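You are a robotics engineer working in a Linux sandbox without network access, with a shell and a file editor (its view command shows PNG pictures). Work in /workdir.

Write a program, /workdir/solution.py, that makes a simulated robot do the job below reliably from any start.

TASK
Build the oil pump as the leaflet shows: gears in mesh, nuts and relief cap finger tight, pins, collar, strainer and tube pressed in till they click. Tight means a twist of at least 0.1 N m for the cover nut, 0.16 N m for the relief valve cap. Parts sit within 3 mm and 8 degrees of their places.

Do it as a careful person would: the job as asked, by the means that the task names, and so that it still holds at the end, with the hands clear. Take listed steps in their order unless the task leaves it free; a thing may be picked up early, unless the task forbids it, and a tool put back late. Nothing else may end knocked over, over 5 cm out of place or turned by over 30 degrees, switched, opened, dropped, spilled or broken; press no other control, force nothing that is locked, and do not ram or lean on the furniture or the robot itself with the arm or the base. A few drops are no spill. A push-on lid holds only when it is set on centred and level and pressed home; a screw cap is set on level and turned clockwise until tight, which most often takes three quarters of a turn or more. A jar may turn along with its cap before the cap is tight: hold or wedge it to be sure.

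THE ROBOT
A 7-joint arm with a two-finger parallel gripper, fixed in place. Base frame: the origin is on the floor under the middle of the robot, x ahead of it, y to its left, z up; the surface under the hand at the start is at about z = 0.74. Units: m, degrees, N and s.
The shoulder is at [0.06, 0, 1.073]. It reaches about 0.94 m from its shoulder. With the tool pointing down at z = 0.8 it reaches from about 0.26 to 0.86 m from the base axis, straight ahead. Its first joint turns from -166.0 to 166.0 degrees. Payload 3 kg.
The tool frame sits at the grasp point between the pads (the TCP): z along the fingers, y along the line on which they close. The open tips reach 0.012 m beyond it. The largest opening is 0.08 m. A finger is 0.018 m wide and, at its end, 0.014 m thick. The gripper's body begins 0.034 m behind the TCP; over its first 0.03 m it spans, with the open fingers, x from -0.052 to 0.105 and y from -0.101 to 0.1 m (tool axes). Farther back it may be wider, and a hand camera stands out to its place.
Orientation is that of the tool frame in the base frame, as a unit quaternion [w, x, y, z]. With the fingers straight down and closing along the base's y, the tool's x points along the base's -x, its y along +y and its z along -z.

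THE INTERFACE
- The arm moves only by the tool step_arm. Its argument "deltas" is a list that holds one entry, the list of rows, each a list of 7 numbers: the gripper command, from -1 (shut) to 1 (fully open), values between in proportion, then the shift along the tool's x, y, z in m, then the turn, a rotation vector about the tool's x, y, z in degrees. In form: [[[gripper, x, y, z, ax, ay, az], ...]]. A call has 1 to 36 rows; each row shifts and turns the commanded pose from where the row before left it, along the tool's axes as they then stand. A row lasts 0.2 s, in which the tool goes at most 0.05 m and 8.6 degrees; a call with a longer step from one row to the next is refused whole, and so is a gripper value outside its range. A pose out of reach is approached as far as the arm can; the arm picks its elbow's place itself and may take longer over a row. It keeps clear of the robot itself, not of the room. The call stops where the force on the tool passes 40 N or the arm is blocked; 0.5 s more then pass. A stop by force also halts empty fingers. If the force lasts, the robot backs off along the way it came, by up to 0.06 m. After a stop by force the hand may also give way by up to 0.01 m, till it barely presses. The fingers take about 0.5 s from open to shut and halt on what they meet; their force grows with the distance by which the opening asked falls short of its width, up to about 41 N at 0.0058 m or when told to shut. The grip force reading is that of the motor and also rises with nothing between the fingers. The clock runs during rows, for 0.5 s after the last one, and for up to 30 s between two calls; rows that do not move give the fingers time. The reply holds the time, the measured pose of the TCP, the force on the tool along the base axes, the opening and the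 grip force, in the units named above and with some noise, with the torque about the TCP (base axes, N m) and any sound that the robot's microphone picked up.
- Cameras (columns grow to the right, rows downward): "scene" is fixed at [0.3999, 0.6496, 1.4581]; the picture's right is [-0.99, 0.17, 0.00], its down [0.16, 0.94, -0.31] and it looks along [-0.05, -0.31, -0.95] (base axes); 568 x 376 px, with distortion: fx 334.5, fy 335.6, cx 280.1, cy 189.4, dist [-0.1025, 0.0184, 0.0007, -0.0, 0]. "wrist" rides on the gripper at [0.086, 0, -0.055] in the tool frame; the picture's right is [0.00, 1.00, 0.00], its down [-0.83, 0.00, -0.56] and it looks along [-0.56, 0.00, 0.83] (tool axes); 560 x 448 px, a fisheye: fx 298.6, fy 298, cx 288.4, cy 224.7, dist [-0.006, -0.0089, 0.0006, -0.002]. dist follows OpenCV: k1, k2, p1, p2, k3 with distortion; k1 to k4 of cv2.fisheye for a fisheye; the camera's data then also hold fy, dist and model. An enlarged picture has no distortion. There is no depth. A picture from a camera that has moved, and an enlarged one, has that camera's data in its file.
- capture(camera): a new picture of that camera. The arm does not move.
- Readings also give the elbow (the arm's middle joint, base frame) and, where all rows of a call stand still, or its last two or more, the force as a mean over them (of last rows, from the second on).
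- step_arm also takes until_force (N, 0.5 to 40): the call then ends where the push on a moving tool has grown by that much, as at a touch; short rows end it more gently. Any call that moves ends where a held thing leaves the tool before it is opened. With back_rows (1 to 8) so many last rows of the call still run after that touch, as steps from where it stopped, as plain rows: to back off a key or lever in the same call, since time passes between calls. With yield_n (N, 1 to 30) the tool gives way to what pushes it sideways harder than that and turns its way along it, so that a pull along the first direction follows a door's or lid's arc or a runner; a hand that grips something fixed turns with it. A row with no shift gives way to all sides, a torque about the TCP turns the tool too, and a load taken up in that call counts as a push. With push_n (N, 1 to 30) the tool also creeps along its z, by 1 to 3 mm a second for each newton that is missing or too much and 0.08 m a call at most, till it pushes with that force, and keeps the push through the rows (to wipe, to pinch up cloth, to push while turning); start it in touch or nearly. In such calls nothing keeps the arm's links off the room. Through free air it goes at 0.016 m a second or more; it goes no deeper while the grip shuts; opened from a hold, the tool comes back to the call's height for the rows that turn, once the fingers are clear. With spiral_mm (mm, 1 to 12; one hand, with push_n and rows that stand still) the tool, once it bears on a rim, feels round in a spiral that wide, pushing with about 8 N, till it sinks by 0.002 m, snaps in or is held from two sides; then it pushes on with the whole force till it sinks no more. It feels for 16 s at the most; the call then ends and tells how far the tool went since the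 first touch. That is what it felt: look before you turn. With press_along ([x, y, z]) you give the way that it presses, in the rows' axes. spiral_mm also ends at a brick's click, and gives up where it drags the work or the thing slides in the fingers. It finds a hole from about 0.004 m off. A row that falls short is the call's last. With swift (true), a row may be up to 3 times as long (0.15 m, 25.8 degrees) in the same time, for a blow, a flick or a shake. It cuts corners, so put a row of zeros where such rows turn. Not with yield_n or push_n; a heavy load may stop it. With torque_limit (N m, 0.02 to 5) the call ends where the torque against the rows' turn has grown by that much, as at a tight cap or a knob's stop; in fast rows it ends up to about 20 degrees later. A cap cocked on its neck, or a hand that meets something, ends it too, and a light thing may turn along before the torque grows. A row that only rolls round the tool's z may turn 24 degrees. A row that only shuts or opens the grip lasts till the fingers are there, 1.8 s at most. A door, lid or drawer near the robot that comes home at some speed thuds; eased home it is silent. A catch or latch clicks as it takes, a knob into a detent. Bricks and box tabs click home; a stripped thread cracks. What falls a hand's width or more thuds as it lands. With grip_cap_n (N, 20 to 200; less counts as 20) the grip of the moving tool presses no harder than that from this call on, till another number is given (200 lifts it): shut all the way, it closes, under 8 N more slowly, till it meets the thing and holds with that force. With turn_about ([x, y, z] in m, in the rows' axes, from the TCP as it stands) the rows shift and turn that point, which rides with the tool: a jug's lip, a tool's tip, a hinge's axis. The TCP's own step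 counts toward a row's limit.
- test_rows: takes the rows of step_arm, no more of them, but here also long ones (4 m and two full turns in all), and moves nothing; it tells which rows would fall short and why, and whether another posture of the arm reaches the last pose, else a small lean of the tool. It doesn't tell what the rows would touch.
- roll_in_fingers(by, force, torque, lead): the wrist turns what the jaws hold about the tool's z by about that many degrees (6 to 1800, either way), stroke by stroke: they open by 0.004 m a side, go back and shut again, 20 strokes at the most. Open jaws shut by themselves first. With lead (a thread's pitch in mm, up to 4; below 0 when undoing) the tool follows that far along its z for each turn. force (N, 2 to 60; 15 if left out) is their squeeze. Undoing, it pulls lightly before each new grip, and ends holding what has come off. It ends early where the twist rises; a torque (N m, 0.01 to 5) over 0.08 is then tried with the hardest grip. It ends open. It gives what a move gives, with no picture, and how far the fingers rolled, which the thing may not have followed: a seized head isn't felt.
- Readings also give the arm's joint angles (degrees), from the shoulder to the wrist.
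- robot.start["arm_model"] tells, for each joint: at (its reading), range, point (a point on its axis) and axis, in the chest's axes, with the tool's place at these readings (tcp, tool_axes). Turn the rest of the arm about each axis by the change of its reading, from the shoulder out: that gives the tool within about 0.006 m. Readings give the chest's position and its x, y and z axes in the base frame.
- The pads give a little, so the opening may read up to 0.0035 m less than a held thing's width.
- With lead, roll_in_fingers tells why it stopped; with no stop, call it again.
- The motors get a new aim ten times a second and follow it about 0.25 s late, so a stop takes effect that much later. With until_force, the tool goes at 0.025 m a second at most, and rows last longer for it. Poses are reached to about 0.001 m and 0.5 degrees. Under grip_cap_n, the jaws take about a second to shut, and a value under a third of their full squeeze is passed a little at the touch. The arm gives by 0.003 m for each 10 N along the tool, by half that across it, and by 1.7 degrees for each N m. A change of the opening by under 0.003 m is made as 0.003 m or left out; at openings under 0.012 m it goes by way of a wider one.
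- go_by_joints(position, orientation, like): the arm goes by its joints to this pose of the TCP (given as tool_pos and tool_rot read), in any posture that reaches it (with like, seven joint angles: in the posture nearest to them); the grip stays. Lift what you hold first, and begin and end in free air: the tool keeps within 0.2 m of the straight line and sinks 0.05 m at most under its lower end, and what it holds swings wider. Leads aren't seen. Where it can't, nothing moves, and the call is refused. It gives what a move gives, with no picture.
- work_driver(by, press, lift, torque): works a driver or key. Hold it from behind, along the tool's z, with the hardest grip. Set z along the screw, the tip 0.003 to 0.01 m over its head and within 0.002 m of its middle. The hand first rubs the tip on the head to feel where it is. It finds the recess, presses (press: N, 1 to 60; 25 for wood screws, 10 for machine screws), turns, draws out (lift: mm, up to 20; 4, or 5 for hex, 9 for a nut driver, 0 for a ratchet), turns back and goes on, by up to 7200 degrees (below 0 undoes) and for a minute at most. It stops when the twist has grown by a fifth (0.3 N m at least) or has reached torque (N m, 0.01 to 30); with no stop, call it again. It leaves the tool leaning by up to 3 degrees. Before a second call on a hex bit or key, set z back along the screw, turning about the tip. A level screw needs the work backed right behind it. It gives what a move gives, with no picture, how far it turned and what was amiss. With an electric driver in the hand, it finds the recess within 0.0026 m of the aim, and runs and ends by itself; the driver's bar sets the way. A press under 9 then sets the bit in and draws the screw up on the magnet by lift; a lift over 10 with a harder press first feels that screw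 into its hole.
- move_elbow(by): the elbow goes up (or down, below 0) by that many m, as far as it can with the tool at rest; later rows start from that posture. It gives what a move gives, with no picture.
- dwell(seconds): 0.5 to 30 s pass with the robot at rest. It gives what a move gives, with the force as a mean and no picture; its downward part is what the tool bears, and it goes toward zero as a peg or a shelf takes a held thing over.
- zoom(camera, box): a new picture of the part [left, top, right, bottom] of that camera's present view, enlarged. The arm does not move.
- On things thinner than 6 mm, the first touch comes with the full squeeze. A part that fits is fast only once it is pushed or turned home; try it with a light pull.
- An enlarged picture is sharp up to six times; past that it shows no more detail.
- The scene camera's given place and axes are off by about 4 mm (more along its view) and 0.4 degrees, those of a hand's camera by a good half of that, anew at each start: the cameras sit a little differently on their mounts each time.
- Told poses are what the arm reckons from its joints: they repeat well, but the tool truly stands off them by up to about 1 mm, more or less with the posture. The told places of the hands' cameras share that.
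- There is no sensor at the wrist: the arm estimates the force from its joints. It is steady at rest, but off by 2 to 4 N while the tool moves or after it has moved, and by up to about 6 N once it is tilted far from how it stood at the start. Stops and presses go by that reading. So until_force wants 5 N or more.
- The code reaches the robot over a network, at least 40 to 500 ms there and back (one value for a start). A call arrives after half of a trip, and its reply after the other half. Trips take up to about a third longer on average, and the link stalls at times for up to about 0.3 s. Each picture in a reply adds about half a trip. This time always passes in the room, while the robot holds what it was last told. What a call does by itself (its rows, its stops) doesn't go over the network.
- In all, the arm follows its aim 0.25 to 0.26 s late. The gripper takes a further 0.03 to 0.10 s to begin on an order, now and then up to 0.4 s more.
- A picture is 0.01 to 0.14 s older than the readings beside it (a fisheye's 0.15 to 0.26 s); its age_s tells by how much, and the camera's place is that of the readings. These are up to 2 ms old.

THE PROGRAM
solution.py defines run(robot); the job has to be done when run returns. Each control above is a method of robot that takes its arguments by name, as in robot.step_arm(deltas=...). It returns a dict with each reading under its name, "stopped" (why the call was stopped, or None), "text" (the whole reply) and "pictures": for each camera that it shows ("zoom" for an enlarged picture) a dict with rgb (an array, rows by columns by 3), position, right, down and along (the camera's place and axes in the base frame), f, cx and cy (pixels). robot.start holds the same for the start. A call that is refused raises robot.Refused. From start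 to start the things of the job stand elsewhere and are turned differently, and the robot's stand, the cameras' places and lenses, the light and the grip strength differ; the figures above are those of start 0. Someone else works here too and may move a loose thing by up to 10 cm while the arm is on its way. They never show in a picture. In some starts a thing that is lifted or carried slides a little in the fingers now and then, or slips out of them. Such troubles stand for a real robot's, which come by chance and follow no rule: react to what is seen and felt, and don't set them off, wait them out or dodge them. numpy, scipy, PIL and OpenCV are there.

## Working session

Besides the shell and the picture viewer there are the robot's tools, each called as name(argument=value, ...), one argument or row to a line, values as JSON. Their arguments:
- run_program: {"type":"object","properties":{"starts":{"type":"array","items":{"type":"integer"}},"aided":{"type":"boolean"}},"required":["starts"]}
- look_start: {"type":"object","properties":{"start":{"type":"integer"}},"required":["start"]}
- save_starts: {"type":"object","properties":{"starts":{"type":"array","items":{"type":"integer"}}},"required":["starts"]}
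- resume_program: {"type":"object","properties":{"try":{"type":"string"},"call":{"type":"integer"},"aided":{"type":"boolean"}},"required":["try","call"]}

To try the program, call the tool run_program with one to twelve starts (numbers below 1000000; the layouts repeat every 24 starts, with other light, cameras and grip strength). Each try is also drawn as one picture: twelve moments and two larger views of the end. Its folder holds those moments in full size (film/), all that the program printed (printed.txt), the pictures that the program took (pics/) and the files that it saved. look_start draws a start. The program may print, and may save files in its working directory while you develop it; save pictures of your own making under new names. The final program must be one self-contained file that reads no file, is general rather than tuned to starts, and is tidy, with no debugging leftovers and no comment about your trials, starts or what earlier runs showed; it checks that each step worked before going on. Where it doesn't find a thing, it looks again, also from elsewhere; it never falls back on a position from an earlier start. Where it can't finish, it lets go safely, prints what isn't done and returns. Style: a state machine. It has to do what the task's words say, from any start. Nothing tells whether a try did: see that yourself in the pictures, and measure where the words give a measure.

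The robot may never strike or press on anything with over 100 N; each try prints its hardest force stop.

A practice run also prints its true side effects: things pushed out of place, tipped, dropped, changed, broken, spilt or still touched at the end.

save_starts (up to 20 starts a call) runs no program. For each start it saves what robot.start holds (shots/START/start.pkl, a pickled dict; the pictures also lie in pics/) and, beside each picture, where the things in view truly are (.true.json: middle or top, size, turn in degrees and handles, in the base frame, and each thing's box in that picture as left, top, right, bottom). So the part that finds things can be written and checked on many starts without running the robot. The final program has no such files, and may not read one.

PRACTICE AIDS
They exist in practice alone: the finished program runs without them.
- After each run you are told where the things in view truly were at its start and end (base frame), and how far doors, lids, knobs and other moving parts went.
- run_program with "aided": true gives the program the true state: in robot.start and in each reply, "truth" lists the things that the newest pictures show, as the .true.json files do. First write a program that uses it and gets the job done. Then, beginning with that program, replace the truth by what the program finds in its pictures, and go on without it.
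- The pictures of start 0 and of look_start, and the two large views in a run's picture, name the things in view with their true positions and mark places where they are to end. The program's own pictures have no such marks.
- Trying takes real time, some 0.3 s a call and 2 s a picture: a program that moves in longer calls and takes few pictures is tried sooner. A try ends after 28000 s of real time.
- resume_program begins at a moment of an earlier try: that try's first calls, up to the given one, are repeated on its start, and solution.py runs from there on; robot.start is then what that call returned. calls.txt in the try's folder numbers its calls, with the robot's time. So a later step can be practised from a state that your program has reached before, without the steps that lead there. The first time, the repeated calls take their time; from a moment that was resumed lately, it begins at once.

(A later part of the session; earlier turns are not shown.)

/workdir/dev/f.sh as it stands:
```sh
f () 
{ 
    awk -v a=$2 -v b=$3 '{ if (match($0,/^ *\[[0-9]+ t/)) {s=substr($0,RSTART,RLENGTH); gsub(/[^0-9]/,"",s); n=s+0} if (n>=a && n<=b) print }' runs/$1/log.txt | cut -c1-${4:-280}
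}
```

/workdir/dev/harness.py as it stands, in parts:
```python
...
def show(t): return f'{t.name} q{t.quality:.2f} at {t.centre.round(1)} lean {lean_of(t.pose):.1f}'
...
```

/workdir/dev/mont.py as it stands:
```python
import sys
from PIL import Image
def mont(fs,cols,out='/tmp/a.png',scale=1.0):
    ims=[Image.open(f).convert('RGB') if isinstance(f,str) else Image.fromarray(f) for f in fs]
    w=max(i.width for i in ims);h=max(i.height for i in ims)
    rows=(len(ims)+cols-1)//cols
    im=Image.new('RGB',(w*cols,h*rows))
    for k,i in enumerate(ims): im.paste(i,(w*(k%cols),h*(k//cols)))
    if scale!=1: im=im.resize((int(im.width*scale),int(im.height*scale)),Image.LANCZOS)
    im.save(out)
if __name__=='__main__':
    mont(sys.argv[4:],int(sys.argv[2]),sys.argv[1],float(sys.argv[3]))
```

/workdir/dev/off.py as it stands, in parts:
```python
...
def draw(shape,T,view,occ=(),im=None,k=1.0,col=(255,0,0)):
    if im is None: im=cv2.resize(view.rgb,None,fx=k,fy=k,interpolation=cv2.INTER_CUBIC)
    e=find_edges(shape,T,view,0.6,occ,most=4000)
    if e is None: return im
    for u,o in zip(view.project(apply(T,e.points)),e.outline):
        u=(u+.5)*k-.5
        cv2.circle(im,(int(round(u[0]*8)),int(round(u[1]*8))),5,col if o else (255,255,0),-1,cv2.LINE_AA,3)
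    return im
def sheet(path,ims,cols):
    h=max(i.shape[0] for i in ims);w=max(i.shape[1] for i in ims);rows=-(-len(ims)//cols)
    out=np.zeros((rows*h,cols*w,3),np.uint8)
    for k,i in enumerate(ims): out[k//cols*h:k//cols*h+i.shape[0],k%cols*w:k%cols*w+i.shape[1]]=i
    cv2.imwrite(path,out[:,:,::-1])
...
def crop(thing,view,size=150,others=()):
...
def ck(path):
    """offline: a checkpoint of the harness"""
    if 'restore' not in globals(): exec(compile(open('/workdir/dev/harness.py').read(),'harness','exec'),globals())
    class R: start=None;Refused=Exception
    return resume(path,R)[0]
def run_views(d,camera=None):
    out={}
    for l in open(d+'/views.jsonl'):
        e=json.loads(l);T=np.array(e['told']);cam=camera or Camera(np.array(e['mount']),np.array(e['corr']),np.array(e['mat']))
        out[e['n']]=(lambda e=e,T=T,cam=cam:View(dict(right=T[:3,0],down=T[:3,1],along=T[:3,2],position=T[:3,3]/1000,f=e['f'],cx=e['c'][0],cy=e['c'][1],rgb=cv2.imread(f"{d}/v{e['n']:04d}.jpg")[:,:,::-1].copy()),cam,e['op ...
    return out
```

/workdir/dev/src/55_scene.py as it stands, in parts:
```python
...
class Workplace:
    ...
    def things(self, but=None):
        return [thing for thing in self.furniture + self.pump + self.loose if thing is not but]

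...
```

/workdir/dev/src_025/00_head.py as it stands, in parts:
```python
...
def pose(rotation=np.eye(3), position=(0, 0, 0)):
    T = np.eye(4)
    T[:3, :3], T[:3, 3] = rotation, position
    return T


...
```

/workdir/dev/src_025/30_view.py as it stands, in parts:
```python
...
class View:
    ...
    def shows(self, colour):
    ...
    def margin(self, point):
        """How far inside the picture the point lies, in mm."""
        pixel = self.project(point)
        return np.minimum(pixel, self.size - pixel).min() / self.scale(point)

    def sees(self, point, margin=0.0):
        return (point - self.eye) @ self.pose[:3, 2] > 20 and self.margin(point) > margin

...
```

```bash
cd /workdir; . dev/f.sh; f 026_start32 840 866; grep -n "^ *8[45][0-9]" runs/026_start32/calls.txt | cut -c1-260 | sed -n 5,16p; cat runs/026_start32/printed.txt | head -30; ls runs/026_start32 | grep -v "^v0\|^o0\|^v1\|^o1\|^ck"
```

```text
[842 t1318] step 13 approach -> GRASP cpu 0.4 
 inspect sprocket support 0.7777537551376448 moved [-0.05 -0.02  0.08] turned [0.32 1.21 0.1 ] centre in tool [-0.5   0.05 11.3 ] world [543.07  76.11 778.93] lean 0.8 truth [544.  75. 778.] yaw -157.0 tilt 0 {'foot_top_z': [0.769, 0.786]}
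[849 t1326] step 13 grasp -> ALIGN cpu 0.6 
   [851 t1329.1] go_by_joints  {} p [516.9 335.7 875. ] F [-8.3 31.7 14. ] M [-2.52 -0.72 -0.14] w 0.0 g 30 the held thing left the tool; the commanded pose is now the measured one 
[851 t1329] align TROUBLE the arm was stopped on its way
[853 t1331] step 13 recover -> SEARCH cpu 0.0 
[860 t1339] step 13 search -> CHOOSE cpu 1.2 
      strainer q0.81 at [248.8 402.  761.5] lean 76.4
      collar q0.69 at [661.   72.  747.4] lean 0.5
      tube q0.51 at [779.5 213.1 752.7] lean 93.5
      sprocket q0.58 at [551.2 210.6 757.9] lean 0.2
      missing []
[860 t1339] step 13 choose -> APPROACH cpu 0.0 sprocket q0.58 at [551.2 210.6 757.9] lean 0.2 FIT joints [ 23.  30.  -0. 128.  -0.  21. -64.]
 sight sprocket q0.58 at [551.2 210.6 757.9] lean 0.2 -> sprocket q0.69 at [551.9 210.3 757.9] lean 0.6 truth [552. 209. 756.] yaw -152.0 tilt 0 {'foot_top_z': [0.748, 0.765]}
[863 t1343] step 13 approach -> GRASP cpu 0.4 
 inspect sprocket support 0.7949500093948011 moved [0.25 0.1  0.39] turned [-0.18  1.04 -0.12] centre in tool [ 0.4   0.07 11.73] world [551.58 210.05 786.99] lean 0.5 truth [552. 209. 786.] yaw -151.0 tilt 0 {'foot_top_z': [0.777, 0.795]}
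844:844 1320.7 s step_arm
845:845 1322.5 s step_arm
846:846 1324.0 s step_arm
847:847 1325.0 s step_arm
848:848 1326.2 s dwell
849:849 1326.2 s zoom
850:850 1327.7 s step_arm
851:851 1329.1 s go_by_joints
852:852 1330.2 s dwell
853:853 1331.2 s step_arm
854:854 1332.4 s step_arm
855:855 1334.2 s go_by_joints
GRASP: the spindle slipped out of the fingers
ALIGN: the arm was stopped on its way
ALIGN: the arm was stopped on its way
SET_DOWN: the arm was stopped on its way
The pump is built.
calls.txt
film
film.png
log.txt
pics
printed.txt
solution.py
views.jsonl
```

```bash
cd /workdir; . dev/f.sh; g(){ echo "--- $1 $2"; f $1 $(($2-12)) $2 200 | grep -v sight; awk -v a=$(($2-12)) -v b=$2 '$1>=a && $1<=b {printf "%s:%s:%s ", $1,$2,substr($4,1,4)}' runs/$1/calls.txt; echo; }; g 026_start29 505; g 026_start29 537; g 026_start29 670; g 026_start29 829; g 026_start29 872; g 026_start32 404;  g 026_start32 448; g 026_start32 999; grep -n "left the tool" runs/025*/log.txt | cut -c1-200
```

```text
--- 026_start29 505
[496 t928] step 10 approach -> GRASP cpu 0.4 
 inspect plunger support 0.7053958731711911 moved [-0.07  0.11 -0.09] turned [-0.11 -0.18 -0.01] centre in tool [-0.16  0.09 13.1 ] world [331.74 317.2  781.29] lean 0.1 truth [331. 317. 780.] yaw -30
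[503 t938] step 10 grasp -> ALIGN cpu 0.5 
   [505 t941.2] go_by_joints  {} p [324.6 454.1 862.1] F [0.9 0.4 2.8] M [-0.08  0.32 -0.04] w 0.0 g 28 the held thing left the tool; the commanded pose is now the measured one 
[505 t941] align TROUBLE the arm was stopped on its way
493:923.4:step 494:926.6:go_b 495:928.0:dwel 496:928.3:zoom 497:930.0:step 498:931.7:step 499:933.8:step 500:935.0:step 501:936.2:step 502:937.5:dwel 503:937.8:zoom 504:939.5:step 505:941.2:go_b 
--- 026_start29 537
[525 t972] step 10 recover -> CHOOSE cpu 0.0 
[525 t972] step 10 choose -> APPROACH cpu 0.8 plunger q0.73 at [345.2 465.9 749. ] lean 90.2 SHIFT joints [ 46.  35.  12. 135.   9.  -8. -27.]
[529 t977] step 10 approach -> GRASP cpu 0.4 
 inspect plunger support 0.6486138299243915 moved [0.3  0.03 0.4 ] turned [ 0.06 -0.35 -0.03] centre in tool [1.33 0.04 7.04] world [343.11 464.77 778.99] lean 90.0 truth [343. 465. 778.] yaw -17.0 ti
[536 t986] step 10 grasp -> SET_DOWN cpu 0.4 
   [537 t989.3] step_arm 3 {} p [342.3 463.3 858.7] F [ 0. -1. -2.] M [ 0.12  0.18 -0.08] w 0.0 g 28 stopped in row 3: the held thing left the tool; the commanded pose is now the measured one 
[537 t989] set_down TROUBLE the arm was stopped on its way
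525:972.5:step 526:974.5:go_b 527:975.5:step 528:976.9:dwel 529:977.2:zoom 530:978.8:step 531:980.4:step 532:982.4:step 533:983.7:step 534:984.9:step 535:986.2:dwel 536:986.6:zoom 537:989.3:step 
--- 026_start29 670
[661 t1273] step 13 approach -> GRASP cpu 0.4 
 inspect sprocket support 0.735628350929958 moved [0.07 0.03 0.27] turned [ 0.03  1.01 -0.16] centre in tool [ 0.12  0.02 10.76] world [667.64 266.77 780.01] lean 0.7 truth [667. 267. 779.] yaw 122.0 
[668 t1284] step 13 grasp -> ALIGN cpu 0.6 
   [670 t1287.0] go_by_joints  {} p [667.  266.6 800.9] F [ 0.9 -0.2 -0.7] M [-0.11  0.11 -0.13] w 0.0 g 28 the held thing left the tool; the commanded pose is now the measured one 
[670 t1287] align TROUBLE the arm was stopped on its way
658:1269.2:step 659:1272.1:go_b 660:1273.4:dwel 661:1273.8:zoom 662:1276.1:step 663:1277.8:step 664:1279.8:step 665:1281.6:step 666:1282.8:step 667:1284.0:dwel 668:1284.4:zoom 669:1286.2:step 670:1287.0:go_b 
--- 026_start29 829
[817 t1505] step 16 check -> CHOOSE cpu 0.4 
[817 t1505] step 16 choose -> APPROACH cpu 0.2 strainer q0.83 at [538.  417.7 777.6] lean 90.7 STAND joints [ 43.  37.  -0. 112.  -0.  31.  50.]
[821 t1514] step 16 approach -> GRASP cpu 0.6 
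 inspect strainer support 0.916687837488701 moved [-0.01 -0.4  -0.01] turned [ 0.01 -0.25  0.1 ] centre in tool [-30.83  -0.24   2.71] world [538.11 417.68 808.45] lean 91.5 truth: none
[828 t1526] step 16 grasp -> SET_DOWN cpu 0.7 
   [829 t1529.0] step_arm 1 {} p [506.8 420.7 827.4] F [-0.2 -0.3  1.8] M [0.04 0.14 0.04] w 0.0 g 28 stopped in row 1: the held thing left the tool; the commanded pose is now the measured one 
[829 t1529] set_down TROUBLE the arm was stopped on its way
817:1505.6:zoom 818:1507.4:step 819:1512.3:go_b 820:1513.5:dwel 821:1514.0:zoom 822:1516.2:step 823:1517.9:step 824:1521.1:step 825:1522.9:step 826:1524.9:step 827:1526.2:dwel 828:1526.6:zoom 829:1529.0:step 
--- 026_start29 872
[863 t1582] step 16 approach -> GRASP cpu 0.4 
 inspect strainer support 0.837462653276872 moved [-0.04  0.08 -0.07] turned [-0.29 -0.1  -0.17] centre in tool [ 0.08  0.18 38.72] world [429.3  313.49 811.8 ] lean 0.4 truth: none
[870 t1593] step 16 grasp -> ALIGN cpu 0.9 
   [872 t1596.6] go_by_joints  {} p [439.5 362.1 866.5] F [-0.8  1.4  0.3] M [-0.29 -0.01  0.02] w 0.0 g 28 the held thing left the tool; the commanded pose is now the measured one 
[872 t1597] align TROUBLE the arm was stopped on its way
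860:1578.4:step 861:1581.0:go_b 862:1582.4:dwel 863:1582.7:zoom 864:1584.5:step 865:1586.3:step 866:1588.3:step 867:1590.1:step 868:1591.3:step 869:1592.6:dwel 870:1593.0:zoom 871:1595.1:step 872:1596.6:go_b 
--- 026_start32 404
[393 t512] step 2 set_down -> CHOOSE cpu 0.9 
[393 t512] step 2 choose -> APPROACH cpu 0.3 spindle q1.00 at [164.  401.4 748.8] lean 89.2 STAND joints [  66.   24.    6.  143.   18.   22. -147.]
[397 t518] step 2 approach -> GRASP cpu 0.6 
[404 t526] grasp TROUBLE the spindle slipped out of the fingers
392:511.1:step 393:512.5:step 394:513.5:step 395:516.9:go_b 396:518.0:dwel 397:518.0:zoom 398:519.9:step 399:521.3:step 400:523.1:step 401:524.1:step 402:525.1:step 403:526.2:dwel 404:526.3:zoom 
--- 026_start32 448
[439 t573] step 2 approach -> GRASP cpu 0.4 
 inspect spindle support 0.929132324171135 moved [ 0.23 -0.01  0.25] turned [ 0.02 -0.36  0.36] centre in tool [-0.07 -0.02 24.99] world [ 97.01 455.68 796.41] lean 0.6 truth [ 98. 455. 795.] yaw -14.
[446 t580] step 2 grasp -> ALIGN cpu 0.5 
   [448 t583.4] go_by_joints  {} p [255.1 519.9 859.7] F [ 1.  -1.3  2.7] M [ 0.28  0.07 -0.04] w 0.0 g 26 the held thing left the tool; the commanded pose is now the measured one 
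[448 t583] align TROUBLE the arm was stopped on its way
436:568.8:step 437:571.8:go_b 438:572.9:dwel 439:573.0:zoom 440:574.2:step 441:575.6:step 442:577.4:step 443:578.4:step 444:579.4:step 445:580.5:dwel 446:580.6:zoom 447:581.9:step 448:583.4:go_b 
--- 026_start32 999
[990 t1501] step 16 approach -> GRASP cpu 0.5 
 inspect strainer support 0.8305828684294704 moved [0.27 0.19 0.92] turned [-0.22  0.31  0.  ] centre in tool [4.08 0.22 3.2 ] world [249.8  401.07 790.56] lean 75.3 truth [250. 401. 790.] yaw -173.0 
[997 t1511] step 16 grasp -> SET_DOWN cpu 0.7 
   [999 t1513.5] go_by_joints  {} p [246.9 403.3 827.5] F [ 1.  -0.5  1.7] M [ 0.23  0.   -0.1 ] w 0.0 g 31 the held thing left the tool; the commanded pose is now the measured one 
[999 t1514] set_down TROUBLE the arm was stopped on its way
987:1497.8:step 988:1500.3:go_b 989:1501.4:dwel 990:1501.5:zoom 991:1502.8:step 992:1504.0:step 993:1507.6:step 994:1508.6:step 995:1509.6:step 996:1510.7:dwel 997:1510.8:zoom 998:1512.8:step 999:1513.5:go_b 
runs/025_start2/log.txt:136:   [333 t469.2] step_arm 2 {} p [423.2 690.2 802.4] F [-0.9  0.7  1.2] M [-0.1  -0.18 -0.07] w 0.0 g 25 stopped in row 2: the held thing left the tool; the commanded pose i
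runs/025_start7/log.txt:214:   [500 t1280.1] go_by_joints  {} p [486.5 323.2 849.2] F [-2.1  4.8 -0.4] M [-0.41 -0.08 -0.04] w 0.0 g 28 the held thing left the tool; the commanded pose is now the meas
```

```bash
cd /workdir; . dev/f.sh; f 026_start27 136 160 230; echo; f 026_start29 514 530 230; echo; f 026_start30 814 850 230
```

```text
[136 t214] step 1 search -> CHOOSE cpu 1.0 
      idler gear q0.76 at [ 48.4 715.  753.1] lean 0.2
      drive gear q0.73 at [417.  689.4 785.8] lean 0.5
      cover q0.86 at [455.  226.6 753.6] lean 0.2
      sprocket q0.68 at [801.5 422.2 749.4] lean 0.2
      tube q0.85 at [553.8 515.9 752.4] lean 93.6
      strainer q0.86 at [652.6 115.4 760.8] lean 75.5
      spindle q0.83 at [308.8 535.6 748.2] lean 90.5
      nut q0.80 at [591.9 285.9 754.6] lean 0.5
      nut q0.81 at [710.2 531.6 746.6] lean 0.5
      nut q0.77 at [617.8 375.7 754.6] lean 0.2
      nut q0.79 at [678.8 322.  754.6] lean 0.4
      plunger q0.76 at [160.3 465.  751.8] lean 0.4
      spring q0.91 at [327.5 715.1 755.3] lean 0.5
      cap q0.87 at [ 93.8 530.5 752.9] lean 0.1
      collar q0.82 at [548.4 105.4 746.9] lean 0.5
      pin q0.72 at [210.  468.6 747. ] lean 89.9
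      missing []
[136 t214] step 1 choose -> APPROACH cpu 0.7 pin q0.72 at [210.  468.6 747. ] lean 89.9 SHIFT joints [ 77.  30.  -4. 130. -12.  30. -30.]
 sight pin q0.72 at [210.  468.6 747. ] lean 89.9 -> pin q0.74 at [209.6 469.2 747. ] lean 89.8 truth [210. 470. 746.] yaw 0.0 tilt 90 {'foot_top_z': [0.738, 0.754]}
[139 t218] step 1 approach -> GRASP cpu 1.0 
[145 t228] grasp TROUBLE the fingers missed the pin
[147 t231] step 1 recover -> CHOOSE cpu 0.0 
[147 t231] step 1 choose -> APPROACH cpu 0.7 pin q0.72 at [209.6 469.2 747. ] lean 89.8 SHIFT joints [ 77.  29.  -4. 131. -12.  29. -29.]
 sight pin q0.72 at [209.6 469.2 747. ] lean 89.8 -> pin q0.74 at [210.9 468.9 747. ] lean 89.8 truth [212. 469. 746.] yaw -155.0 tilt 90 {'foot_top_z': [0.739, 0.753]}
[150 t234] step 1 approach -> GRASP cpu 0.4 
 inspect pin support 0.8945180039163378 moved [-0.17  0.13 -0.26] turned [ 0.04  0.92 -0.38] centre in tool [-7.53  0.08  6.58] world [210.78 469.08 776.88] lean 90.9 truth [211. 470. 776.] yaw -156.0 tilt 90 {'foot_top_z': [0.769
[157 t242] step 1 grasp -> SET_DOWN cpu 0.3 
 inspect pin support 0.911517650882505 moved [0.   0.02 0.  ] turned [ 0.01  0.04 -0.02] centre in tool [-7.53  0.1   6.58] world [210.69 443.53 772.5 ] lean 90.9 truth [211. 444. 771.] yaw -96.0 tilt 90 {'foot_top_z': [0.764, 0.7

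[514 t952] step 10 search -> CHOOSE cpu 1.4 
      sprocket q0.63 at [668.4 268.  749.5] lean 0.3
      tube q0.73 at [296.5 406.9 750.1] lean 93.9
      strainer q0.83 at [538.  417.7 777.6] lean 90.7
      spring q0.81 at [199.6 697.2 763.3] lean 0.3
      cap q0.83 at [187.2 517.2 753. ] lean 0.5
      collar q0.82 at [539.6 542.6 746.9] lean 0.3
      plunger q0.73 at [345.5 466.  749.1] lean 89.5
      missing []
[514 t952] step 10 choose -> APPROACH cpu 0.8 plunger q0.73 at [345.5 466.  749.1] lean 89.5 SHIFT joints [ 46.  35.  12. 135.   9.  -8. -27.]
 sight plunger q0.73 at [345.5 466.  749.1] lean 89.5 -> plunger q0.87 at [345.2 465.9 749. ] lean 90.2 truth [345. 466. 748.] yaw -41.0 tilt 90 {'foot_top_z': [0.737, 0.759]}
[517 t959] step 10 approach -> GRASP cpu 1.1 
[523 t969] grasp TROUBLE the fingers missed the plunger
[525 t972] step 10 recover -> CHOOSE cpu 0.0 
[525 t972] step 10 choose -> APPROACH cpu 0.8 plunger q0.73 at [345.2 465.9 749. ] lean 90.2 SHIFT joints [ 46.  35.  12. 135.   9.  -8. -27.]
 sight plunger q0.73 at [345.2 465.9 749. ] lean 90.2 -> plunger q0.86 at [342.8 464.9 749.1] lean 90.4 truth [343. 465. 748.] yaw -17.0 tilt 90 {'foot_top_z': [0.737, 0.759]}
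[529 t977] step 10 approach -> GRASP cpu 0.4 
 inspect plunger support 0.6486138299243915 moved [0.3  0.03 0.4 ] turned [ 0.06 -0.35 -0.03] centre in tool [1.33 0.04 7.04] world [343.11 464.77 778.99] lean 90.0 truth [343. 465. 778.] yaw -17.0 tilt 90 {'foot_top_z': [0.767, 0

[814 t1438] step 16 check -> CHOOSE cpu 0.3 
[814 t1438] step 16 choose -> APPROACH cpu 0.6 strainer q0.83 at [445.3 572.2 762.1] lean 76.1 SHIFT joints [ 64.  50.  -3.  88. -12.  47. -61.]
 sight strainer q0.83 at [445.3 572.2 762.1] lean 76.1 -> strainer q0.83 at [444.6 571.8 762. ] lean 76.2 truth [444. 571. 760.] yaw -25.0 tilt 76 {'foot_top_z': [0.722, 0.797]}
[818 t1445] step 16 approach -> GRASP cpu 0.9 
[824 t1456] grasp TROUBLE the fingers missed the strainer
[826 t1459] step 16 recover -> CHOOSE cpu 0.0 
[826 t1459] step 16 choose -> APPROACH cpu 0.6 strainer q0.83 at [444.6 571.8 762. ] lean 76.2 SHIFT joints [ 64.  50.  -3.  88. -12.  47. -61.]
 sight strainer q0.83 at [444.6 571.8 762. ] lean 76.2 -> strainer q0.83 at [445.5 574.8 762.1] lean 76.2 truth [445. 574. 760.] yaw 7.0 tilt 76 {'foot_top_z': [0.719, 0.801]}
[829 t1462] step 16 approach -> GRASP cpu 1.0 
[835 t1474] grasp TROUBLE the fingers missed the strainer
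[837 t1476] step 16 recover -> CHOOSE cpu 0.0 
[837 t1476] step 16 choose -> APPROACH cpu 0.6 strainer q0.83 at [445.5 574.8 762.1] lean 76.2 SHIFT joints [ 63.  51.  -3.  87. -12.  48. -60.]
 sight strainer q0.83 at [445.5 574.8 762.1] lean 76.2 -> strainer q0.84 at [448.6 578.9 762. ] lean 76.1 truth [448. 578. 760.] yaw 29.0 tilt 76 {'foot_top_z': [0.714, 0.806]}
[840 t1479] step 16 approach -> GRASP cpu 0.5 
 inspect strainer support 0.7677835957633248 moved [-0.46  0.36  0.1 ] turned [ 0.16 -0.08  0.33] centre in tool [29.37  0.33 25.03] world [448.22 578.75 791.73] lean 76.1 truth [448. 578. 789.] yaw 29.0 tilt 76 {'foot_top_z': [0.
[847 t1490] step 16 grasp -> SET_DOWN cpu 0.7 
 inspect strainer support 0.8133762679601194 moved [-0.07 -0.07 -0.03] turned [-0.08 -0.14  0.12] centre in tool [29.3   0.25 25.01] world [348.29 653.5  787.13] lean 75.9 truth [348. 652. 785.] yaw 29.0 tilt 76 {'foot_top_z': [0.
```

```bash
cd /workdir; . dev/f.sh; f 026_start32 208 305 200 | grep -v "^      [a-oq-z]\|^      plunger"; ls runs/026_start32/o030* runs/026_start32/ck*; f 026_start34 167 300 200 | grep -v "^      [a-oq-z]\|^      plunger"
```

```text
[208 t276] step 1 check -> CHOOSE cpu 0.2 
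[208 t276] step 1 choose -> SEARCH cpu 2.8 
[276 t350] step 1 search -> CHOOSE cpu 5.2 
      pin q0.54 at [  5.8 598.  748.7] lean 97.8
[276 t350] step 1 choose -> SEARCH cpu 3.1 
[284 t367] step 1 search -> CHOOSE cpu 1.0 
      pin q0.59 at [  6.  597.9 750. ] lean 107.4
[284 t367] step 1 choose -> SEARCH cpu 2.6 
[291 t380] step 1 search -> CHOOSE cpu 1.2 
      pin q0.56 at [  5.6 597.7 746.5] lean 113.0
[291 t380] step 1 choose -> SEARCH cpu 1.6 
[298 t390] step 1 search -> CHOOSE cpu 1.1 
      pin q0.52 at [  5.7 598.  749. ] lean 125.1
[298 t390] step 1 choose -> APPROACH cpu 0.4 pin q0.52 at [  5.7 598.  749. ] lean 125.1 SHIFT joints [104.  38.  -7. 114. -20.  30. -37.]
 sight pin q0.52 at [  5.7 598.  749. ] lean 125.1 -> pin q0.67 at [  5.4 596.9 747.5] lean 90.0 truth [  6. 597. 746.] yaw -117.0 tilt 90 {'foot_top_z': [0.737, 0.754]}
 sight pin q0.52 at [  5.4 596.9 747.5] lean 90.0 -> pin q0.75 at [  5.4 597.1 747.5] lean 89.7 truth [  6. 597. 746.] yaw -117.0 tilt 90 {'foot_top_z': [0.737, 0.754]}
[304 t399] step 1 approach -> GRASP cpu 1.9 
 inspect pin support 0.5845325289132169 moved [-0.93  0.06  0.14] turned [0.06 5.63 0.02] centre in tool [ 3.67 -1.95  7.42] world [  4.61 596.47 776.63] lean 91.8 truth [  7. 595. 775.] yaw -119.0 ti
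runs/026_start32/ck_0208_s1.pkl
runs/026_start32/ck_0372_s2.pkl
runs/026_start32/ck_0509_s3.pkl
runs/026_start32/ck_0558_s4.pkl
runs/026_start32/ck_0607_s5.pkl
runs/026_start32/ck_0633_s6.pkl
runs/026_start32/ck_0668_s7.pkl
runs/026_start32/ck_0694_s8.pkl
runs/026_start32/ck_0719_s9.pkl
runs/026_start32/ck_0755_s10.pkl
runs/026_start32/ck_0783_s11.pkl
runs/026_start32/ck_0809_s12.pkl
runs/026_start32/ck_0838_s13.pkl
runs/026_start32/ck_0890_s14.pkl
runs/026_start32/ck_0926_s15.pkl
runs/026_start32/ck_0986_s16.pkl
runs/026_start32/ck_1098_s17.pkl
runs/026_start32/o0301_sight.jpg
runs/026_start32/o0304_sight.jpg
[167 t270] step 1 check -> CHOOSE cpu 0.2 
[167 t270] step 1 choose -> SEARCH cpu 2.9 
[174 t283] step 1 search -> CHOOSE cpu 0.8 
      pin q0.60 at [587.6 445.2 745.8] lean 92.4
[174 t283] step 1 choose -> APPROACH cpu 0.1 pin q0.60 at [587.6 445.2 745.8] lean 92.4 SHIFT joints [41. 51. -1. 90.  2. 39. 92.]
 sight pin q0.60 at [587.6 445.2 745.8] lean 92.4 -> pin q0.69 at [587.8 445.3 747.2] lean 89.7 truth [587. 445. 746.] yaw -143.0 tilt 90 {'foot_top_z': [0.738, 0.754]}
[177 t288] step 1 approach -> GRASP cpu 0.3 
 inspect pin support 0.9023399731337375 moved [-0.33  0.04 -0.38] turned [-0.01  0.07  0.16] centre in tool [-0.45  0.01  6.53] world [588.   444.96 777.24] lean 89.6 truth [587. 445. 776.] yaw -143.0
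[184 t298] step 1 grasp -> SET_DOWN cpu 0.4 
 inspect pin support 0.9010895079241821 moved [-0.01 -0.01 -0.  ] turned [0.   0.01 0.1 ] centre in tool [-0.46  0.    6.53] world [588.1  420.54 773.15] lean 89.6 truth [588. 421. 772.] yaw -143.0 ti
   [191 t306.0] step_arm 2 {'until_force': 8} p [587.8 420.3 761.5] F [-1.2 -0.1  1.4] M [-0.09 -0.03  0.2 ] w 10.8 g 29 stopped in row 2: the force on the tool changed by as much as was asked; the co
[193 t309] step 1 set_down -> CHOOSE cpu 0.5 
[193 t309] step 1 choose -> APPROACH cpu 0.1 pin q1.00 at [588.1 420.5 747.2] lean 89.6 STAND joints [  24.   52.   10.   90.   32.   47. -121.]
 sight pin q1.00 at [588.1 420.5 747.2] lean 89.6 -> None truth [587. 420. 754.] yaw -143.0 tilt 89 {'foot_top_z': [0.746, 0.761]}
[196 t316] step 1 approach -> SEARCH cpu 0.3 
[203 t326] step 1 search -> CHOOSE cpu 0.8 
      pin q0.79 at [586.5 420.9 747.2] lean 90.4
[203 t326] step 1 choose -> APPROACH cpu 0.1 pin q0.79 at [586.5 420.9 747.2] lean 90.4 STAND joints [  24.   51.   10.   91.   33.   46. -120.]
 sight pin q0.79 at [586.5 420.9 747.2] lean 90.4 -> None truth [587. 420. 754.] yaw -143.0 tilt 89 {'foot_top_z': [0.746, 0.761]}
[206 t330] step 1 approach -> SEARCH cpu 0.2 
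[285 t435] step 1 search -> CHOOSE cpu 9.5 
      pin q0.56 at [589.1 420.8 751. ] lean 84.4
[285 t435] step 1 choose -> APPROACH cpu 0.2 pin q0.56 at [589.1 420.8 751. ] lean 84.4 STAND joints [  24.   52.    9.   89.   32.   49. -122.]
 sight pin q0.56 at [589.1 420.8 751. ] lean 84.4 -> pin q0.75 at [585.  423.8 751. ] lean 82.6 truth [587. 420. 754.] yaw -143.0 tilt 89 {'foot_top_z': [0.746, 0.761]}
[288 t442] step 1 approach -> GRASP cpu 0.4 
   [291 t447.3] step_arm 6 {'until_force': 8} p [590.  417.1 768.2] F [ 0.1  0.9 -0.1] M [-0.02 -0.12  0.24] w 25.9 g 0 stopped in row 5: the force on the tool changed by as much as was asked; the com
[292 t448] grasp TROUBLE the fingers met something over the pin
[294 t452] step 1 recover -> CHOOSE cpu 0.0 
[294 t452] step 1 choose -> APPROACH cpu 0.1 pin q0.56 at [585.  423.8 751. ] lean 82.6 STAND joints [  24.   52.   10.   90.   32.   47. -121.]
 sight pin q0.56 at [585.  423.8 751. ] lean 82.6 -> pin q0.79 at [584.7 424.  751. ] lean 85.2 truth [587. 420. 754.] yaw -143.0 tilt 89 {'foot_top_z': [0.746, 0.761]}
[297 t454] step 1 approach -> GRASP cpu 0.5 
   [300 t458.9] step_arm 6 {'until_force': 8} p [590.2 417.1 770.7] F [-0.4  0.1  2.2] M [-0.27 -0.28  0.13] w 25.9 g 0 stopped in row 5: the force on the tool changed by as much as was asked; the com
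```

```bash
cd /workdir/runs/026_start32; ls v027* v028* v029* | tr '\n' ' '; python3 /workdir/dev/mont.py /tmp/m.png 4 0.7 v0284.jpg v0291.jpg o0301_sight.jpg o0304_sight.jpg; cat > /tmp/t1.py <<'E'
exec(open('/workdir/dev/off.py').read())
job=ck('/workdir/runs/026_start32/ck_0208_s1.pkl');p=job.place
for t in p.things(): print(show(t), t.pose[:3,2])
E
cd /tmp; python3 t1.py
```

```text
v0270.jpg v0273.jpg v0276.jpg v0281.jpg v0284.jpg v0288.jpg v0291.jpg v0295.jpg v0298.jpg leaflet q131289.00 at [647.4 590.3 870.9] lean 60.0 [-0.51 -0.7   0.5 ]
board A q0.75 at [158.1 612.3 751.3] lean 0.0 [-0.  0.  1.]
board B q0.70 at [578.6 283.3 752.9] lean 0.0 [0. 0. 1.]
body q1.00 at [398.8 508.4 775.6] lean 0.0 [ 0. -0.  1.]
pin q1.00 at [370.9 555.9 786.3] lean 0.0 [ 0. -0.  1.]
idler gear q0.78 at [390.5 776.  753.7] lean 0.4 [ 0.01 -0.    1.  ]
drive gear q0.71 at [145.8 805.2 786.3] lean 0.4 [-0.    0.01  1.  ]
cover q0.78 at [407.2 239.  754.1] lean 0.3 [0.   0.01 1.  ]
sprocket q0.59 at [542.7  76.  749.9] lean 0.1 [ 0. -0.  1.]
strainer q0.81 at [248.8 402.  761.5] lean 76.4 [ 0.73 -0.64  0.24]
pin q0.59 at [  5.9 597.8 749.3] lean 102.2 [-0.91  0.37 -0.21]
spindle q0.73 at [213.5 451.7 748.7] lean 89.5 [0.93 0.37 0.01]
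nut q0.72 at [714.7 322.9 747.1] lean 0.3 [ 0.01 -0.    1.  ]
nut q0.70 at [603.1 424.7 747.1] lean 0.4 [-0.   -0.01  1.  ]
nut q0.69 at [258.2 273.7 742.2] lean 171.6 [-0.04 -0.14 -0.99]
nut q0.65 at [297.8 332.4 747. ] lean 0.1 [ 0. -0.  1.]
plunger q0.79 at [141.1 659.  760.3] lean 0.4 [-0.01  0.    1.  ]
spring q0.72 at [173.6 625.2 764.2] lean 0.8 [ 0.01 -0.01  1.  ]
cap q0.83 at [ -8.6 546.3 753.4] lean 0.3 [0. 0. 1.]
collar q0.69 at [661.   72.  747.4] lean 0.5 [ 0.01 -0.    1.  ]
```

View /tmp/m.png

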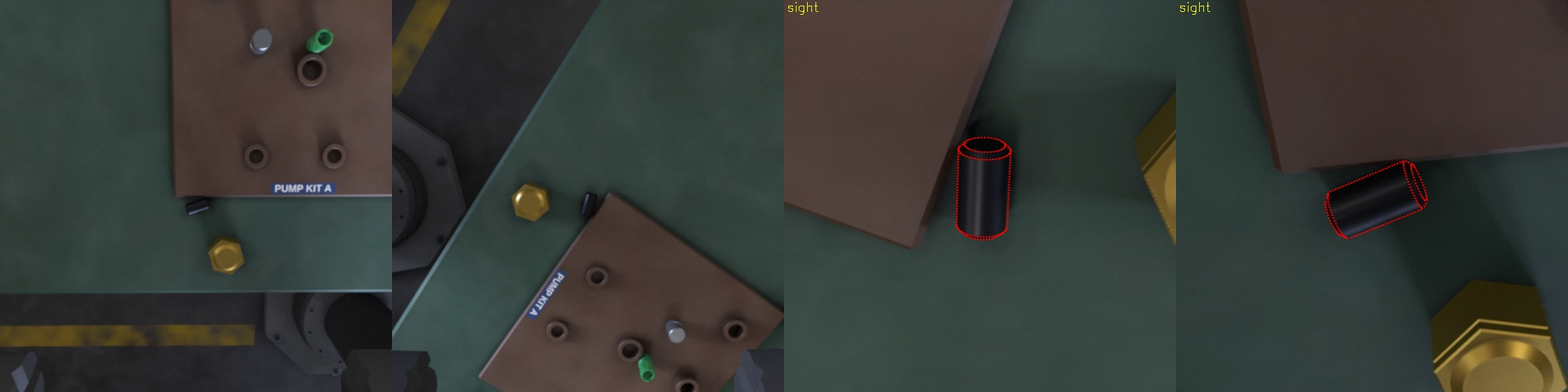

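```bash
cd /workdir
cat > /tmp/t2.py <<'E'
exec(open('/workdir/dev/off.py').read())
ims=[]
for s in (34,):
    d=f'/workdir/runs/026_start{s}';job=ck(sorted(glob.glob(d+'/ck_*.pkl'))[0]);V=run_views(d,job.arm.camera)
    ks=sorted(V)[:3]
    for k in ks:
        v=V[k]();im=None
        for t in job.place.furniture: im=draw(t.shape,t.pose,v,im=im)
        ims.append(im)
for s,near in ((30,None),(32,None)):
    d=f'/workdir/runs/026_start{s}';cks=sorted(glob.glob(d+'/ck_*.pkl'));job=ck(cks[3]);V=run_views(d,job.arm.camera)
    tube=[t for t in job.place.loose if t.name=='tube'][0];print(show(tube))
    vs=[V[k]() for k in sorted(V)[8:20]];vs=[v for v in vs if v.sees(tube.centre,0)]
    for v in sorted(vs,key=lambda v:-v.margin(tube.centre))[:2]:
        m=v.shows('copper');v2=copy.copy(v);v2.rgb=np.dstack([m*255,v.colours*30,v.colours*30]).astype(np.uint8)
        ims.append(np.hstack([crop(tube,v,280),crop(tube,v2,280)]))
sheet('/tmp/m.png',ims,3)
E
cd /tmp; python3 t2.py
```

```text
tube q0.54 at [747.8 301.6 753.5] lean 93.5
tube q0.51 at [779.5 213.1 752.7] lean 93.5
```

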